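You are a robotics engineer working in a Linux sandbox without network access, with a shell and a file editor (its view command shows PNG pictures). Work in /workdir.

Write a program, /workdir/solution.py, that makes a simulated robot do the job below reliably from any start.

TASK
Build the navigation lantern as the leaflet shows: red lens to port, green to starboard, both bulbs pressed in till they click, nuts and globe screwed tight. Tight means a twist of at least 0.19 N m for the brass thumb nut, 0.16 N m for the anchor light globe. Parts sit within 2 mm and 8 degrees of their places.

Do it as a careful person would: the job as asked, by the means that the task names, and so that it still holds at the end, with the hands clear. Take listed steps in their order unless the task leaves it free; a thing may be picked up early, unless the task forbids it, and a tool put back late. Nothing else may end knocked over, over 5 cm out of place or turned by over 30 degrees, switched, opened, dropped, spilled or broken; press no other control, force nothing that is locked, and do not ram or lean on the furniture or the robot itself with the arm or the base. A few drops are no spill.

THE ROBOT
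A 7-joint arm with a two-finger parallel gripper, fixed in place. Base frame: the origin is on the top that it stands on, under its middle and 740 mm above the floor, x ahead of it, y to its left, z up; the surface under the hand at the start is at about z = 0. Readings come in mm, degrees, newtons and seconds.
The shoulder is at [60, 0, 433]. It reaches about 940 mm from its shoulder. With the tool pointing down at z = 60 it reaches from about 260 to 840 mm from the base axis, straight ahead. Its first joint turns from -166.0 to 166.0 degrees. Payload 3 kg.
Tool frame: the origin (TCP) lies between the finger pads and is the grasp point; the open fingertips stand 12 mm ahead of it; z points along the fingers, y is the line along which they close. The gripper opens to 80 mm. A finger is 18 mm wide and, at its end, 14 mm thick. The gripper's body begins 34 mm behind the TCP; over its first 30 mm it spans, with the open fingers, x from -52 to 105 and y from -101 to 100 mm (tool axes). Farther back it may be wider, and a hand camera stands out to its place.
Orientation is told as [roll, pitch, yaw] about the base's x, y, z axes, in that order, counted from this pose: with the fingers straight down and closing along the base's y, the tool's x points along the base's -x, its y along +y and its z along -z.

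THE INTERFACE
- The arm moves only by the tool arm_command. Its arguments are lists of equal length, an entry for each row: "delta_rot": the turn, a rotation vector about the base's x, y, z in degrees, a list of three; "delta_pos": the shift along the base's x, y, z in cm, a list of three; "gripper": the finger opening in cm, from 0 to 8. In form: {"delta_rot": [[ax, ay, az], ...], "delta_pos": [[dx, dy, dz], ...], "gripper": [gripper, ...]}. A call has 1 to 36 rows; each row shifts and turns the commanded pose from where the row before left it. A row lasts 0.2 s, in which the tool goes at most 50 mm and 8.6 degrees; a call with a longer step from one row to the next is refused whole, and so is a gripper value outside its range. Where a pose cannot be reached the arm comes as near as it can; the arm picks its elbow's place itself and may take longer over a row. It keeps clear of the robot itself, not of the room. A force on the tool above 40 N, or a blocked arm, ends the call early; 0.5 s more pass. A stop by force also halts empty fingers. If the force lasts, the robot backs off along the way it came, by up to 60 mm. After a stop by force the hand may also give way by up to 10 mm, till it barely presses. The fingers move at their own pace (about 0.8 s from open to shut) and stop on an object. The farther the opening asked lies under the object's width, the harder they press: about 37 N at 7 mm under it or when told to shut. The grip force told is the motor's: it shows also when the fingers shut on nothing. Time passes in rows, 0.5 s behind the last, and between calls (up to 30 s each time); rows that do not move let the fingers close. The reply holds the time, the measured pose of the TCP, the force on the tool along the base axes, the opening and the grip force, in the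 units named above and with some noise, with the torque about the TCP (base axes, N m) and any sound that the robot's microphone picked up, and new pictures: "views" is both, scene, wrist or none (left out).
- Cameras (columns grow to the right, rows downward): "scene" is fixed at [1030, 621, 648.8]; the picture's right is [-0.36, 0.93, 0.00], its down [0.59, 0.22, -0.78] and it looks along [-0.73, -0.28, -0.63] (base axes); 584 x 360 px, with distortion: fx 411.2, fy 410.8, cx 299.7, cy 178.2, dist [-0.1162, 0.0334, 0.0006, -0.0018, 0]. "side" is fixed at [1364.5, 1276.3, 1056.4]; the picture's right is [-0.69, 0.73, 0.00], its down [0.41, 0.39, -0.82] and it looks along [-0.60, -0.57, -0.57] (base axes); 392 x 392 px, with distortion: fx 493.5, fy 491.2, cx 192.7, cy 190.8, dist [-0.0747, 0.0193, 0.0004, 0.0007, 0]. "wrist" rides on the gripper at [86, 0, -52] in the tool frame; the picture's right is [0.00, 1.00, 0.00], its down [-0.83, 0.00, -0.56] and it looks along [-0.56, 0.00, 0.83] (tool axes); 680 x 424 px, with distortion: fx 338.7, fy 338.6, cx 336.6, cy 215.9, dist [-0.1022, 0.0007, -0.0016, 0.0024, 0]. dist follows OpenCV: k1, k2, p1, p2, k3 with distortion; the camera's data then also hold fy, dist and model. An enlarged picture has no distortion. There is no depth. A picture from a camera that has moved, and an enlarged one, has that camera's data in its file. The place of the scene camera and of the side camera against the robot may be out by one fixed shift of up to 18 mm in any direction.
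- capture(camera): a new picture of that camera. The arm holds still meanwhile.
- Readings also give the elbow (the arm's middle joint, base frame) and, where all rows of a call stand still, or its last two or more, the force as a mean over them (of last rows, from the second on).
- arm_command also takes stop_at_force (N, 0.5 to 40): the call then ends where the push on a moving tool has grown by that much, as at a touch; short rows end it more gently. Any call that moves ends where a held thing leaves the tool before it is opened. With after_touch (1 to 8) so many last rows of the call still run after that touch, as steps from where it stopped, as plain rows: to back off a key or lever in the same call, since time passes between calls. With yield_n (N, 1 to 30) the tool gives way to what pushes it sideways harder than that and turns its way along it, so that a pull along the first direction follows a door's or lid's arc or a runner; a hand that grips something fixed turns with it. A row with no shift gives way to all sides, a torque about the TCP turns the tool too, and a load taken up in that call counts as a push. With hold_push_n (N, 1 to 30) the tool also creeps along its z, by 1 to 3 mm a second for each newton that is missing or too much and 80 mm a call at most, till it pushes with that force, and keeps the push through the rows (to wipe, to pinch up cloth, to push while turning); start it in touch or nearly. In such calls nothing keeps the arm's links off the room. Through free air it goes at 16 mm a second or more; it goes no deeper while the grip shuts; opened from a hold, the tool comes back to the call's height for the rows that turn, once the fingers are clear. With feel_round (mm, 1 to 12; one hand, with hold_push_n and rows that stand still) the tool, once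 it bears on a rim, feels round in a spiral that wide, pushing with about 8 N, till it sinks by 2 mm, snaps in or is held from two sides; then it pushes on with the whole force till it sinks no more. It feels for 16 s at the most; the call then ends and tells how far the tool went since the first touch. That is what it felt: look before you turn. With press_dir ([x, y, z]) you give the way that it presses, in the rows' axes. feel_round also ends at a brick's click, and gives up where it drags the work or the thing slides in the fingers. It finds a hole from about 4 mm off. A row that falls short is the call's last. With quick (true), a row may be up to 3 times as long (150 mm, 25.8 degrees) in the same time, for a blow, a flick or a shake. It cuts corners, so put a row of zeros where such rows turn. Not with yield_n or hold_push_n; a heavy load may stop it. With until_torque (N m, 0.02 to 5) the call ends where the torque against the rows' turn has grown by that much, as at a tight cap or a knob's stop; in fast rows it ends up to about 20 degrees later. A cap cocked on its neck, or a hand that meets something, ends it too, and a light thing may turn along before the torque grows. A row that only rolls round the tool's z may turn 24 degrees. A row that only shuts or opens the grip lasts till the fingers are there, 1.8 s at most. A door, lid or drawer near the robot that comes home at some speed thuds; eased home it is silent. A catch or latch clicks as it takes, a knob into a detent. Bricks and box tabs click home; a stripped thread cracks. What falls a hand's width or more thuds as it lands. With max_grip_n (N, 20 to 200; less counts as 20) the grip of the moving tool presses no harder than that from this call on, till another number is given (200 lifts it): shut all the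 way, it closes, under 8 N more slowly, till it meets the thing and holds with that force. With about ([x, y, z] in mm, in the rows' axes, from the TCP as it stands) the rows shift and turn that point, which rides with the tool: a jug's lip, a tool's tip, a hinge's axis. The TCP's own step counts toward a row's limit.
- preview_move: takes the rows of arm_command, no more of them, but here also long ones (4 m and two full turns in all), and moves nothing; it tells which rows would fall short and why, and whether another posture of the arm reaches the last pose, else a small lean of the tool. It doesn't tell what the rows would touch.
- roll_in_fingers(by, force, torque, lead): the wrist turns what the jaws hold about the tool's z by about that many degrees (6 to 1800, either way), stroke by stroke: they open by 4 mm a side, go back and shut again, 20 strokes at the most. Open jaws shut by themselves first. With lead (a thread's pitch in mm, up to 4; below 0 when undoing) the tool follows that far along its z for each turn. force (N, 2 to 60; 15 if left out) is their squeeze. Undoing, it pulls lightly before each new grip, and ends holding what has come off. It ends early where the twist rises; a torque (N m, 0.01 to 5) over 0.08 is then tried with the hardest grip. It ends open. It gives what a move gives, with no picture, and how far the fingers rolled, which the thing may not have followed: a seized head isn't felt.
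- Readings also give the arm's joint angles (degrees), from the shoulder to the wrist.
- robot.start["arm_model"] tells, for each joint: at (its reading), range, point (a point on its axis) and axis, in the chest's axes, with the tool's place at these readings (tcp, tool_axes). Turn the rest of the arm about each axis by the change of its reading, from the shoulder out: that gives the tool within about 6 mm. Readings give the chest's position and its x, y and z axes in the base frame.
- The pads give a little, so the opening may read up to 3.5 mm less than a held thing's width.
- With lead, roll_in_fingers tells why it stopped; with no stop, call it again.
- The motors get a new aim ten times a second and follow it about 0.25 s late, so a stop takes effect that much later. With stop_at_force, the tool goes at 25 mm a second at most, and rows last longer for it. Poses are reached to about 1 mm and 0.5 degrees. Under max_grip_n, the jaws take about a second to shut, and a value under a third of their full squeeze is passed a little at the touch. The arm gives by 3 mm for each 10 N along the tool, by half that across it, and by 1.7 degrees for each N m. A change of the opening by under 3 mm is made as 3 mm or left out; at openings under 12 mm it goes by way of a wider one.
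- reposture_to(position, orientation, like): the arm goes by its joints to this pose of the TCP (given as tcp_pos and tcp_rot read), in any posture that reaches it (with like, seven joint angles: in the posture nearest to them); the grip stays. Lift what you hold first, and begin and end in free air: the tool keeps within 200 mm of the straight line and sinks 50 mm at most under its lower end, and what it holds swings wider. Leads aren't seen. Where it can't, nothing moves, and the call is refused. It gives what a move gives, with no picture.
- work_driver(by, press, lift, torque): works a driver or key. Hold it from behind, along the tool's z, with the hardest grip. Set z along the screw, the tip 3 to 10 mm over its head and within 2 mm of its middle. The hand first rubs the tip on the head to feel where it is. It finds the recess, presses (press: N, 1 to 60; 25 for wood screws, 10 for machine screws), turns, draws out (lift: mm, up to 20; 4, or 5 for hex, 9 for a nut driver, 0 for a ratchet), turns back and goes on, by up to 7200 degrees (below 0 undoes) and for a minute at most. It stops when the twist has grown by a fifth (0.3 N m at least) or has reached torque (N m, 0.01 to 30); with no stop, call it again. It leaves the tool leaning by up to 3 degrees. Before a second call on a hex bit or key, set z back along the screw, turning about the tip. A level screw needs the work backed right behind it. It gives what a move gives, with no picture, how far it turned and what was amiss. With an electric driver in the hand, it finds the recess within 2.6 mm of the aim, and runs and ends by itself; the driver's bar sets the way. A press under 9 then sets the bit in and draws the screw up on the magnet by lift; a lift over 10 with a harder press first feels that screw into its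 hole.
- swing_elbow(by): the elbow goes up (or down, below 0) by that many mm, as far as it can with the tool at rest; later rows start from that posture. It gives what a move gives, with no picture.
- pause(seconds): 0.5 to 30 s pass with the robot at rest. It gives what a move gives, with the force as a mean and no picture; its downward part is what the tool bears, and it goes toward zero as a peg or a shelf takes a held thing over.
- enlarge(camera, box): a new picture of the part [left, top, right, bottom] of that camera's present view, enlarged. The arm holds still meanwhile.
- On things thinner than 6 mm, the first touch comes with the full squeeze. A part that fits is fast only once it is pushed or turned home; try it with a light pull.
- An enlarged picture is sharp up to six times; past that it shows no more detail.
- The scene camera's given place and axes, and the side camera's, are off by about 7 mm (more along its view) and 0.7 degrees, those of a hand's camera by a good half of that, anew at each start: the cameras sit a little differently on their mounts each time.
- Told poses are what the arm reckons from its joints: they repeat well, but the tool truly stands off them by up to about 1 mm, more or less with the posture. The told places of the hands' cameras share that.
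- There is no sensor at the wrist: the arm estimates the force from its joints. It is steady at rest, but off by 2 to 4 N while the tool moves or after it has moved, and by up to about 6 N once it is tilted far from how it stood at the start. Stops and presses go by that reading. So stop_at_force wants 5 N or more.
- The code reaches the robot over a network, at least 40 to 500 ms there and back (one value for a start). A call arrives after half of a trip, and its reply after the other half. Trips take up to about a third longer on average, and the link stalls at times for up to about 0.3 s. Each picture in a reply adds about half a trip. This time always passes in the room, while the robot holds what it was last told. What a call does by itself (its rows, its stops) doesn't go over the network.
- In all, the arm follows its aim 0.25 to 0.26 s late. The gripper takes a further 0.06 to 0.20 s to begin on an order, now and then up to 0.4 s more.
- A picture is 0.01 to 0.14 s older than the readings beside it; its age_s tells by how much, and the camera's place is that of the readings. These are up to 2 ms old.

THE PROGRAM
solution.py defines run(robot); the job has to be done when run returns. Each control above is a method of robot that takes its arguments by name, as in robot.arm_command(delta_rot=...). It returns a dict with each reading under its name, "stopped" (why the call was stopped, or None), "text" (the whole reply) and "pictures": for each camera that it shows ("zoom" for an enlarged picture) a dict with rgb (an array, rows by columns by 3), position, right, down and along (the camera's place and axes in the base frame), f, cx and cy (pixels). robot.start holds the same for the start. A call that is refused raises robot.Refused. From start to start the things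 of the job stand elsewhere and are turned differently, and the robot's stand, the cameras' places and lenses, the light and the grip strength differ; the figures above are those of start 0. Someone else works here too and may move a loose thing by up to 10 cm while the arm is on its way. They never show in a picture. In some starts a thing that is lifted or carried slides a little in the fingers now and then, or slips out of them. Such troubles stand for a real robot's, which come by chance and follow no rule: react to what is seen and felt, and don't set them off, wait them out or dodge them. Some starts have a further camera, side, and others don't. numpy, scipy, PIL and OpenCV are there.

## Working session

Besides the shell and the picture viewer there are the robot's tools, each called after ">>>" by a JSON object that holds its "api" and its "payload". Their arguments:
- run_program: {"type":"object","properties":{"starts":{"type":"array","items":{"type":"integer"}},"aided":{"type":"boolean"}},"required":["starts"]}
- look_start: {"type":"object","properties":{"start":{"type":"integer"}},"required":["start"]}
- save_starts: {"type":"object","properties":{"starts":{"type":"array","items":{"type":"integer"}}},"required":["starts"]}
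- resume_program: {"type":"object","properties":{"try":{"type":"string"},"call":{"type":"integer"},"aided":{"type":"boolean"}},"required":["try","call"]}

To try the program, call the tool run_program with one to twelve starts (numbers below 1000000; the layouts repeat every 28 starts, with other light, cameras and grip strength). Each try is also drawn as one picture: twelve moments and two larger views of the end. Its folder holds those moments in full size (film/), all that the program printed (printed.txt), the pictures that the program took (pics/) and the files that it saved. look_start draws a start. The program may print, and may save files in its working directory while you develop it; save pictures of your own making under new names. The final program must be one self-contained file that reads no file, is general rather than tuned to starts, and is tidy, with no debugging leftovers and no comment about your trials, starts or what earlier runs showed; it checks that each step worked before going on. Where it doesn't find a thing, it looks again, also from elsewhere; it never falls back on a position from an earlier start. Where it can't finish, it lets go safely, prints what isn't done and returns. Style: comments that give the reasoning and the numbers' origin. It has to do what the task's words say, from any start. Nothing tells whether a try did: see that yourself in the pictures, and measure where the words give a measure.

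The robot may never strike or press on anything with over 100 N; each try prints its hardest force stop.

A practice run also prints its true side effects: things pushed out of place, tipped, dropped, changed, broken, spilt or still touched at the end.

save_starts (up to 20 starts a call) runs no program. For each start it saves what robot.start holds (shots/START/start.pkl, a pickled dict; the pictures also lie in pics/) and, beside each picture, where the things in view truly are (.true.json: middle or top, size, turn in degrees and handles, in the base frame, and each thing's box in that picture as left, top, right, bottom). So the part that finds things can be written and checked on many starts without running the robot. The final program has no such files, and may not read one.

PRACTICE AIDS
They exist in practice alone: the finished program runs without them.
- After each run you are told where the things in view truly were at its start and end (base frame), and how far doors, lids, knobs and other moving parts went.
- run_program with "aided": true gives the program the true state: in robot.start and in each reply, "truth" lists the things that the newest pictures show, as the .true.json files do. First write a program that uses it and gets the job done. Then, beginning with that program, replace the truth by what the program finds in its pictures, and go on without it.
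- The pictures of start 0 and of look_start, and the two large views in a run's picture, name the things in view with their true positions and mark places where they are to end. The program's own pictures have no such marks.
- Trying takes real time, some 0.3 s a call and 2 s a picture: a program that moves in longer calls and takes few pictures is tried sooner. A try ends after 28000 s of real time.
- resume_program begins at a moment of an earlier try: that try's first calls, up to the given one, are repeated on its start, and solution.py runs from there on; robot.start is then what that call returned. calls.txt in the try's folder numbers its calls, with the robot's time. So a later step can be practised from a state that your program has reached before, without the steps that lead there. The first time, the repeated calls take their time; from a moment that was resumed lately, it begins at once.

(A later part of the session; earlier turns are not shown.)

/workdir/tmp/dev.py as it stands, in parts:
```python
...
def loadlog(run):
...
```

```bash
cd /workdir && ls runs | tail -12; cut -c1-210 runs/017*/trace.txt | grep -n -E "roll_in|feel_round|snap|#" | head -70
```

```text
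021_start7
021_start9
022_start28
022_start30
022_start31
022_start33
022_start41
022_start42
022_start43
022_start46
022_start47
022_start49
22:   # STATE deck
40:39 roll_in_fingers {by: 720.0,lead: 1.0,force: 15} -> t671 p[395.7,222.9,117.2] r[0.1,-0.7,-60.7] F[-0.6,1.4,0.8] M[0.08,-0.01,0.07] w37.7 g0.0  mean force: [-0.8, 1.5, 0.76] | fingers rolled: 720.0 | strokes: 
42:41 roll_in_fingers {by: 720.0,lead: 1.0,force: 15} -> t722 p[395.4,223.6,116.5] r[-0.8,-1.1,-60.4] F[0.7,-0.7,0.2] M[0.16,0.12,0.08] w37.7 g0.0  mean force: [0.76, -0.57, -0.55] | fingers rolled: 720.0 | stroke
44:43 roll_in_fingers {by: 720.0,lead: 1.0,force: 15} -> t772 p[395.7,223.8,114.4] r[-1.7,-1.2,-61.6] F[-0.7,-0.9,0.0] M[0.16,-0.01,0.04] w37.7 g0.0  mean force: [-0.9, -0.8, 0.26] | fingers rolled: 720.0 | stroke
46:45 roll_in_fingers {by: 174.92684605973741,lead: 1.0,force: 15} -> t798 p[396.0,223.1,113.2] r[-1.9,-1.6,-56.9] F[-0.4,0.3,-0.3] M[0.04,-0.02,0.11] w37.7 g0.1  mean force: [-0.42, 0.14, -0.24] | fingers rolled:
71:70 roll_in_fingers {by: 720.0,lead: 1.0,force: 15} -> t874 p[448.3,302.3,114.3] r[-0.8,-1.5,-53.6] F[-0.7,0.2,0.7] M[0.1,-0.14,0.13] w37.7 g0.0  mean force: [-0.81, 0.25, 0.83] | fingers rolled: 720.0 | strokes
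73:72 roll_in_fingers {by: 720.0,lead: 1.0,force: 15} -> t924 p[448.5,302.0,112.2] r[-1.5,-1.3,-53.2] F[-0.9,-0.1,-0.2] M[0.07,-0.1,0.25] w38.1 g0.1  mean force: [-1.0, 0.12, -0.1] | fingers rolled: 720.0 | stroke
75:74 roll_in_fingers {by: 543.5023594440974,lead: 1.0,force: 15} -> t966 p[448.4,302.2,111.0] r[-1.8,-1.4,-57.7] F[0.5,0.0,0.0] M[0.04,0.13,0.09] w38.1 g0.1  mean force: [0.57, 0.16, 0.28] | fingers rolled: 544.0
93:92 roll_in_fingers {by: 720.0,lead: 1.0,force: 15} -> t1040 p[342.9,301.6,116.2] r[-0.4,-0.3,-53.1] F[-0.2,-0.5,-0.4] M[0.09,-0.03,0.1] w38.4 g0.0  mean force: [-0.2, -0.27, -0.35] | fingers rolled: 720.0 | str
95:94 roll_in_fingers {by: 720.0,lead: 1.0,force: 15} -> t1091 p[343.1,301.8,113.4] r[-1.0,0.4,-53.6] F[0.2,-0.2,1.1] M[0.15,-0.01,0.02] w38.4 g0.0  mean force: [0.25, -0.08, 1.38] | fingers rolled: 720.0 | stroke
97:96 roll_in_fingers {by: 720.0,lead: 1.0,force: 15} -> t1165 p[342.9,301.7,111.5] r[0.2,-0.2,113.7] F[0.2,-0.6,1.6] M[0.17,0.01,0.11] w38.8 g0.1 it turns too hard, or the strokes slip, at about 0.37 N m mean for
100:   # STATE nuts
103:101 roll_in_fingers {by: 720,lead: 1.0,force: 15,torque: 0.08} -> t1185 p[395.8,223.0,110.0] r[0.2,0.1,-56.8] F[0.5,1.0,1.5] M[-0.07,-0.13,0.26] w38.1 g0.0 the twist at the wrist rose to the torque asked for me
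108:106 roll_in_fingers {by: 720,lead: 1.0,force: 15,torque: 0.08} -> t1202 p[448.4,301.7,110.0] r[0.1,0.2,-58.3] F[-0.1,0.3,1.7] M[0.04,0.03,0.12] w37.7 g0.0 the twist at the wrist rose to the torque asked for mea
113:111 roll_in_fingers {by: 720,lead: 1.0,force: 15,torque: 0.08} -> t1223 p[342.9,301.5,110.4] r[-0.1,0.0,113.8] F[-1.2,1.2,1.6] M[0.07,-0.06,0.07] w37.7 g0.1 the twist at the wrist rose to the torque asked for m
118:116 roll_in_fingers {by: 720,lead: 1.0,force: 15,torque: 0.25} -> t1279 p[395.6,223.0,108.9] r[0.0,0.0,0.1] F[-0.2,1.3,0.9] M[-0.08,0.05,0.13] w38.1 g0.1 the twist at the wrist rose to the torque asked for mean
123:121 roll_in_fingers {by: 720,lead: 1.0,force: 15,torque: 0.25} -> t1298 p[448.2,302.1,110.5] r[0.1,0.0,-69.2] F[0.4,0.2,0.8] M[0.05,0.11,0.16] w37.7 g0.0 the twist at the wrist rose to the torque asked for mean
128:126 roll_in_fingers {by: 720,lead: 1.0,force: 15,torque: 0.25} -> t1372 p[343.1,301.7,108.8] r[0.0,-0.4,-8.0] F[-0.8,-0.4,1.0] M[0.13,-0.15,0.2] w38.1 g0.1  mean force: [-1.01, 0.09, 1.07] | fingers rolled: 448
131:   # STATE tight
178:   # STATE smallhover
186:   # STATE small
198:   # STATE globehover
202:196 arm_command {n: 2,d: [0.0,0.0,0.0],r: [0.0,0.0,0.0],g: 0.0,hold_push_n: 8,feel_round: 2} -> t1501 p[395.0,280.4,146.4] r[0.4,1.2,-149.8] F[1.0,1.4,3.2] M[-0.08,0.2,0.11] w52.4 g28.0 stopped in row 2: it san
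204:198 roll_in_fingers {by: 360,lead: 2.0,force: 15,torque: 0.21} -> t1521 p[395.6,280.5,143.3] r[-1.0,-1.5,29.9] F[0.7,0.4,1.0] M[-0.01,0.11,0.1] w66.0 g0.0  mean force: [0.43, 0.48, 0.76] | fingers rolled: 360.0
206:200 roll_in_fingers {by: 360,lead: 2.0,force: 15,torque: 0.21} -> t1560 p[395.3,280.7,141.4] r[-1.7,-1.7,36.7] F[-0.1,1.5,2.9] M[-0.07,-0.07,0.28] w66.6 g0.1 the twist at the wrist rose to the torque asked for 
```

```bash
cd /workdir && ls runs | head -30 | tr '\n' ' '; for r in 018 019 020; do echo == $r; cat runs/$r*/printed.txt | cut -c1-200 | head -60; done
```

```text
002_start1 004_start2 005_start2 006_start26 007_start18 007_start26 008_start20 009_start20 010_start20 011_start20 012_start20 013_start20 014_start20 015_start20 016_start20 017_start20 018_start20 019_start20 020_start20 021_start16 021_start26 021_start7 021_start9 022_start28 022_start30 022_start31 022_start33 022_start41 022_start42 022_start43 == 018
joints [ 38.4  29.4  -0.4 135.9   0.7  15.   94.8] yaw (77.0, 104.0)
free -30 [0.08 0.09 0.1 ]; free -30 [ 0.06 -0.12  0.02]; free 10 [0.07 0.05 0.06]; free 10 [ 0.01 -0.19  0.07]; free 10 [ 0.11 -0.05  0.11]; free 10 [ 0.05 -0.17  0.22]; free 10 [-0.05 -0.15  0.28]; f
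grip 17.3 [0.01 0.04 0.05] [-0.4  0.7  2. ] (77.0, 104.0)
   106.4 0.1 0.11 (76.0, 104.0) 
   100.4 0.16 0.11 (76.0, 104.0) 
   94.2 0.01 0.05 (76.0, 104.0) 
   88.5 0.3 0.17 (74.0, 104.0) 
   82.4 0.36 0.28 (68.0, 104.0) 
   76.5 0.49 0.32 (63.0, 104.0) 
   70.3 0.4 0.27 (57.0, 104.0) 
   64.2 0.35 0.21 (51.0, 104.0) 
   58.3 0.35 0.25 (48.0, 104.0) 
   52.3 0.47 0.28 (47.0, 104.0) 
open 0.13 (47.0, 104.0)
grip 27.4 [0.04 0.03 0.15] [0.4 0.5 0.6] (47.0, 104.0)
   106.4 0.35 0.24 (46.0, 104.0) 
   100.3 0.21 0.09 (46.0, 104.0) 
   94.3 0.21 0.12 (46.0, 104.0) 
   88.4 0.34 0.26 (45.0, 104.0) 
   82.6 0.25 0.13 (40.0, 104.0) 
   76.4 0.33 0.18 (35.0, 104.0) 
   70.5 0.39 0.28 (34.0, 104.0) 
   64.3 0.19 0.1 (33.0, 104.0) 
   58.4 0.16 0.13 (33.0, 104.0) 
   52.1 0.05 0.01 (33.0, 104.0) 
open 0.02 (33.0, 104.0)
grip 36.0 [ 0.04 -0.36 -0.02] [-1.7  2.4  3.5] (33.0, 104.0)
   106.6 0.25 0.1 (33.0, 104.0) 
   100.4 0.3 0.13 (28.0, 104.0) 
   94.6 0.58 0.31 (22.0, 104.0) 
   88.6 0.6 0.42 (16.0, 104.0) 
   82.5 0.48 0.29 (11.0, 104.0) 
   76.6 0.41 0.23 (7.0, 104.0) 
   70.6 0.23 0.1 (6.0, 104.0) 
   64.5 0.42 0.28 (6.0, 104.0) 
   58.0 0.17 -0.01 (6.0, 104.0) 
   52.4 0.1 -0.06 (6.0, 104.0) 
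open 0.22 (6.0, 104.0)
grip 35.5 [-0.22 -0.08  0.21] [-1.1  2.6  0.6] (6.0, 104.0)
   106.6 0.51 0.24 (5.0, 104.0) 
   100.5 0.36 0.18 (4.0, 104.0) 
   94.3 0.24 -0.01 (4.0, 104.0) 
   88.2 0.16 -0.05 (4.0, 104.0) 
   82.2 0.07 -0.09 (4.0, 104.0) 
   76.7 0.18 0.18 (4.0, 104.0) 
   70.7 0.48 0.27 (3.0, 104.0) 
   64.5 0.41 0.31 (2.0, 104.0) 
   58.3 0.22 0.16 (2.0, 104.0) 
   52.4 0.11 0.02 (2.0, 104.0) 
open 0.18 (2.0, 104.0)
== 019
Traceback (most recent call last):
  File "solution.py", line 1047, in <module>
    exec(open('/workdir/tmp/t1f.py').read().split('def run(')[0])
    ~~~~^^^^^^^^^^^^^^^^^^^^^^^^^^^^^^^^^^^^^^^^^^^^^^^^^^^^^^^^^
  File "<string>", line 1
    exec(open('/workdir/tmp/t1e.py').read().split('
                                                  ^
SyntaxError: unterminated string literal (detected at line 1)
== 020
joints [ 51.8  19.7  -9.5 147.9   8.8  12.4   4.3] yaw (64.0, 124.0) None
  roll {'by': 360, 'lead': 3.0, 'force': 15, 'torque': 0.21} -> 2.0 2 the twist at the wrist rose to the torque asked for  [ -0.7   -0.4  142.01] 65.6
(56.0, 124.0)
  roll {'by': 360, 'lead': 3.0, 'force': 15, 'torque': 0.25} -> 1.0 2 the twist at the wrist rose to the torque asked for  [ -0.7   -0.3  141.81] 65.6
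(52.0, 124.0)
  roll {'by': 360, 'lead': 3.0, 'force': 15, 'torque': 0.3} -> 2.0 2 the twist at the wrist rose to the torque asked for  [ -0.7   -0.1  141.81] 66.0
(49.0, 124.0)
  roll {'by': 360, 'lead': 3.0, 'force': 15, 'torque': 0.35} -> 1.0 2 the twist at the wrist rose to the torque asked for  [ -0.6   -0.3  141.71] 66.3
(49.0, 124.0)
  roll {'by': 360, 'lead': 3.0, 'force': 15, 'torque': 0.4} -> 1.0 2 the twist at the wrist rose to the torque asked for  [ -0.7   -0.8  141.71] 67.0
(50.0, 124.0)
grip 36.1 [-0.13 -0.08  0.14] [-0.9  1.8  1.2] (50.0, 124.0)
   -166.8 1.75 1.73 (48.0, 124.0)  
   -175.6 1.46 1.34 (48.0, 124.0)  
   176.3 1.06 0.97 (48.0, 124.0)  
   169.0 1.66 1.61 (48.0, 124.0)  
   160.7 1.31 1.22 (48.0, 124.0)  
   151.7 0.97 0.94 (48.0, 124.0)  
   145.1 1.65 1.66 (47.0, 124.0)  
   136.4 1.29 1.22 (47.0, 124.0)  
   127.8 0.95 0.92 (47.0, 124.0)  
   120.3 1.4 1.37 (47.0, 124.0)  
   112.4 1.29 1.26 (47.0, 124.0)  
   104.0 0.95 0.91 (47.0, 124.0)  
   96.8 1.52 1.45 (47.0, 124.0)  
   88.2 1.1 1.09 (47.0, 124.0)  
   80.4 1.25 1.2 (47.0, 124.0)  
   72.5 1.41 1.3 (47.0, 124.0)  
   64.2 1.07 1.07 (47.0, 124.0)  
   57.0 1.47 1.4 (47.0, 124.0)  
   48.4 1.14 1.07 (47.0, 124.0)  
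   39.6 0.75 0.72 (47.0, 124.0)  
   32.7 1.42 1.41 (47.0, 124.0)  
   24.3 1.29 1.24 (47.0, 124.0)  
   15.7 1.0 0.99 (47.0, 124.0)  
   8.8 1.47 1.45 (47.0, 124.0)  
```

```bash
cd /workdir && grep -h "feel_round" runs/01[4-7]*/trace.txt | sed 's/.*g[0-9.]* stopped/stopped/' | cut -c1-260 | sort | uniq | head -20; grep -h "stop_at_force" runs/017*/trace.txt | cut -c1-330 | tail -12
```

```text
115 arm_command {n: 2,d: [0.0,0.0,0.0],r: [0.0,0.0,0.0],g: 0.0,hold_push_n: 8,feel_round: 2} -> t297 p[423.0,289.6,81.2] r[-1.6,0.9,-157.4] F[-3.5,6.1,8.7] M[0.21,0.08,0.09] w5.1 g35.6  mean force: [-0.43, 1.12, 7.67] | the tool went since the first touch: [1.
stopped in row 2: it sank and bears again, or is held from two sides; the commanded pose is now the measured one mean force: [-1.44, -0.94, 7.8] | the tool went since the first touch: [-0.9, -2.5, -6.7] | stopped in row 2: it sank and bears again, or is held f
stopped in row 2: it sank and bears again, or is held from two sides; the commanded pose is now the measured one mean force: [0.9, 2.96, 9.96] | the tool went since the first touch: [0.0, 0.0, 0.0] | stopped in row 2: it sank and bears again, or is held from t
67 arm_command {n: 13,d: [0.0,0.0,-18.0],r: [0.0,0.0,-0.0],g: 0.0,stop_at_force: 6} -> t830 p[448.8,301.3,117.1] r[0.2,0.8,127.2] F[-0.2,0.5,0.5] M[0.11,-0.06,0.12] w23.8 g28.4 stopped in row 8: the force on the tool changed by as much as was asked; the commanded pose now lies on the row's line, as far along as the tool got stop
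81 arm_command {n: 5,d: [0.0,0.0,-25.0],r: [0.0,-0.0,-0.0],g: 36.6,stop_at_force: 8} -> t976 p[32.8,417.3,24.5] r[-0.1,0.1,41.8] F[-0.3,1.1,1.9] M[0.08,0.02,0.09] w38.1 g0.1  
89 arm_command {n: 13,d: [0.0,0.0,-18.0],r: [-0.0,0.0,-0.0],g: 0.0,stop_at_force: 6} -> t988 p[343.2,301.4,117.5] r[0.2,-0.2,-52.7] F[-0.6,-0.3,1.4] M[0.1,0.02,0.24] w24.1 g27.5 stopped in row 8: the force on the tool changed by as much as was asked; the commanded pose now lies on the row's line, as far along as the tool got sto
135 arm_command {n: 5,d: [0.0,0.0,-25.0],r: [0.0,-0.0,0.0],g: 30.4,stop_at_force: 8} -> t1389 p[101.7,445.1,22.1] r[-0.1,-0.1,-109.1] F[-1.3,-0.9,3.2] M[0.36,-0.27,0.19] w30.3 g0.1  
141 arm_command {n: 7,d: [0.0,0.0,-9.0],r: [0.0,0.0,-0.0],g: 0.0,stop_at_force: 5} -> t1398 p[95.4,427.1,22.6] r[-0.1,-0.6,-159.8] F[-1.1,-0.1,0.2] M[0.18,-0.04,0.19] w17.0 g28.6 stopped in row 7: the force on the tool changed by as much as was asked; the commanded pose now lies on the row's line, as far along as the tool got st
149 arm_command {n: 5,d: [0.0,0.0,-25.0],r: [-0.0,0.0,0.0],g: 30.4,stop_at_force: 8} -> t1412 p[96.3,427.2,25.3] r[0.1,50.2,-159.9] F[-2.1,0.5,2.6] M[-0.05,-0.04,-0.05] w29.9 g0.1  
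159 arm_command {n: 7,d: [0.0,0.0,-9.0],r: [-0.0,-0.0,0.0],g: 0.0,stop_at_force: 5} -> t1428 p[111.2,436.3,37.9] r[0.6,-38.9,-140.6] F[0.2,-1.3,2.2] M[0.45,-0.16,0.31] w17.3 g29.2 stopped in row 7: the force on the tool changed by as much as was asked; the commanded pose now lies on the row's line, as far along as the tool got s
168 arm_command {n: 5,d: [0.0,0.0,-25.0],r: [-0.0,0.0,0.0],g: 30.4,stop_at_force: 8} -> t1445 p[105.8,430.7,38.1] r[-0.1,0.0,25.3] F[-0.9,0.2,1.1] M[0.14,-0.18,0.2] w30.3 g0.1  
176 arm_command {n: 12,d: [0.0,0.0,-18.0],r: [0.0,0.0,0.0],g: 0.0,stop_at_force: 10} -> t1459 p[396.0,279.7,126.1] r[-0.1,-0.5,-60.3] F[-0.4,2.4,4.5] M[0.04,0.04,0.09] w18.4 g28.6 stopped in row 11: the force on the tool changed by as much as was asked; the commanded pose now lies on the row's line, as far along as the tool got 
178 arm_command {n: 12,d: [0.2,-0.3,-11.6],r: [0.0,-0.2,0.2],g: 0.0,stop_at_force: 30} -> t1464 p[395.8,280.1,124.8] r[0.4,-0.7,-59.8] F[-0.5,2.6,3.3] M[-0.08,-0.06,0.06] w18.4 g28.7 stopped in row 12: the force on the tool changed by as much as was asked; the commanded pose now lies on the row's line, as far along as the tool g
186 arm_command {n: 5,d: [0.0,0.0,-25.0],r: [-0.0,-0.0,-0.0],g: 64.0,stop_at_force: 8} -> t1480 p[4.9,291.7,52.8] r[0.0,0.0,-116.1] F[-0.2,-0.4,1.5] M[0.2,-0.09,0.2] w64.3 g0.1  
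194 arm_command {n: 14,d: [0.0,0.0,-20.0],r: [-0.0,-0.0,-0.0],g: 0.0,stop_at_force: 6} -> t1494 p[395.0,280.4,146.4] r[0.4,1.1,-149.8] F[3.5,5.2,0.0] M[-0.26,0.23,0.14] w52.4 g27.9 stopped in row 8: the force on the tool changed by as much as was asked; the commanded pose now lies on the row's line, as far along as the tool got 
```

```bash
cd /workdir && cat runs/016*/printed.txt runs/017*/printed.txt | grep -v -E "deck \[|roll" | cut -c1-150 | head -90
```

```text
deck pick fit 0.89 [-0.01  0.   -0.14] [ 1.02  0.85 -0.32] w 40 final True
  grip 40.8 28.1
  in hand 0.85 [-0.69 -0.16  0.31 -0.29 -0.24 -0.25]
  foot [ 0.1   0.31 -0.26  0.01 -0.    0.2 ] [1.0, 1.0] [308, 268]
  settled 1 [0.04 0.09 0.05]
  push True [0.04 0.59 0.45] [-0.6 -0.5  0.3]
  rest [0.04 0.49 0.45] [-0.7 -0.5  0.2]
saved deck call 21
nut pick fit 0.92 [-0.  0.  0.] [0.45 0.62 0.33] w 24.6 final True
  grip 23.8 28.3
  in hand 0.95 [-1.8  -0.16  1.96  0.4   0.17 -0.  ]
  foot [ 0.02  0.66 -0.71  0.04 -0.13  0.1 ] [1.0, 1.0] [222, 51]
  settled 0 [ 0.2  -0.04  0.02]
  push True [-0.2  -0.74  7.52] [ 1.2  1.3 -1.7]
  rest [-0.2  -0.64  7.52] [-1.4 -1.  -1.8]
nut pick fit 0.97 [-0. -0.  0.] [1.19 0.09 0.26] w 24.6 final True
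  grip 23.8 28.3
  in hand 0.89 [-2.27 -0.24  1.27  0.08 -0.79 -0.  ]
  foot [-0.11  0.56 -0.05 -0.03 -0.07  0.21] [0.99, 1.0] [304, 281]
  settled 3 [-0.06  0.21 -0.08]
  push True [-0.16  0.31  6.62] [-0.2  0.5  0.5]
  rest [-0.16  0.31  6.62] [-0.1  0.4  0.5]
nut pick fit 0.93 [-0.    0.01  0.  ] [0.67 0.29 0.44] w 24.6 final True
  grip 24.1 27.8
  in hand 0.94 [-0.17  0.04  1.24 -0.02  0.12 -0.  ]
  foot [-0.02  0.1  -0.13 -0.19  0.12 -0.15] [1.0, 1.0] [413, 520]
  settled 0 [0.22 0.11 0.13]
  push True [-0.48  0.01  6.33] [-0.6 -0.3  1.4]
  rest [-0.48  0.01  6.33] [-0.3 -0.2  1.1]
saved nuts call 98
saved tight call 128
found 0.8601398601398601
small bulb pick fit 0.94 [-0.04  0.01 -0.18] [-0.13  0.26 -0.03] w 18.4 final False
  grip 17.0 28.7
  in hand 0.90 [-0.4  -0.14  0.54 -0.    0.64  0.12]
  set down True [-0.06 -0.03  0.24] [-1.1 -0.1  0.2]
small bulb pick fit 0.85 [-0.    0.01  0.25] [-0.42 -0.19  0.45] w 18.4 final False
  grip 17.3 29.4
  in hand 0.94 [-1.03 -0.05  0.37  0.08 -0.93 -0.38]
  set down True [ 0.45  0.55 -0.06] [ 0.2 -1.3  2.2]
small bulb pick fit 0.93 [ 0.04 -0.01 -0.  ] [-0.08 -0.09  0.15] w 18.4 final True
  grip 18.4 28.3
  in hand 0.95 [-0.1   0.05  0.34 -0.08  0.51 -0.  ]
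  foot [ 0.23  0.83 -0.85 -0.09 -0.07  0.14] [1.0, 1.0] [313, 520]
saved smallhover call 174
  settled 0 [ 0.08 -0.17 -0.4 ]
  push True [-0.22  0.33  2.6 ] [-0.4  2.4  4.5]
  rest [-0.22  0.33  2.7 ] [0.2 2.3 3.5]

press [-0.42  0.73  1.3 ] [-0.5  2.6  3.3] snap stopped in row 12: the force on the tool changed by as much as was asked; the commanded pose now lies 
saved small call 181
globe pick fit 0.89 [ 0.04 -0.   -0.  ] [ 1.02  0.83 -0.9 ] w 52 final True
  grip 52.4 28.9
  in hand 0.78 [ 0.36 -0.14 -1.32  0.17 -0.85 -0.  ]
  foot [ 0.21  0.16 -0.33  0.12 -0.08  0.11] [1.0, 1.0] [333, 410]
saved globehover call 192
  settled 0 [ 0.08 -0.06  0.1 ]
  push True [1.18 1.24 8.5 ] [3.5 5.2 0. ]
  rest [1.18 1.24 8.5 ] [3.5 5.5 0.2]
  feel [1.18 1.24 8.5 ] [1.  1.4 3.2] stopped in row 2: it sank and bears again, or is held from two sides; the commanded pose is now the measured one
```

```bash
cd /workdir && python - <<'EOF'
exec(open('/workdir/tmp/dev.py').read())
L=loadlog('017')
for e in L[40:42]:
    print(e[0]); print(e[2]['text'][:900]); print([k for k in e[2]])
EOF
```

```text
enlarge
0.73 times; it has an f, cx and cy of its own
['stopped', 'text', '0.73 times; it has an f, cx and cy of its own', 'pictures']
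roll_in_fingers
time: 721.6
tcp_pos: [395.4, 223.6, 116.5]
tcp_rot: [-0.8, -1.1, -60.4]
wrist_force: [0.7, -0.7, 0.2]
mean force: [0.76, -0.57, -0.55]
wrist_torque: [0.16, 0.12, 0.08]
width: 37.7
grasp_force: 0.0
joint angles: [51.3, 22.5, -11.7, 151.0, 23.8, 8.6, 77.2]
elbow: [195.1, 142.0, 694.0]
chest position: [0.1, 0.0, 433.0]
chest axes: [[1.0, 0.0, 0.0], [0.0, 1.0, 0.0], [0.0, 0.0, 1.0]]
fingers rolled: 720.0
strokes: 5
['stopped', 'text', 'time', 'tcp_pos', 'tcp_rot', 'wrist_force', 'mean force', 'wrist_torque', 'width', 'grasp_force', 'joint angles', 'elbow', 'chest position', 'chest axes', 'fingers rolled', 'strokes', 'pictures']
```

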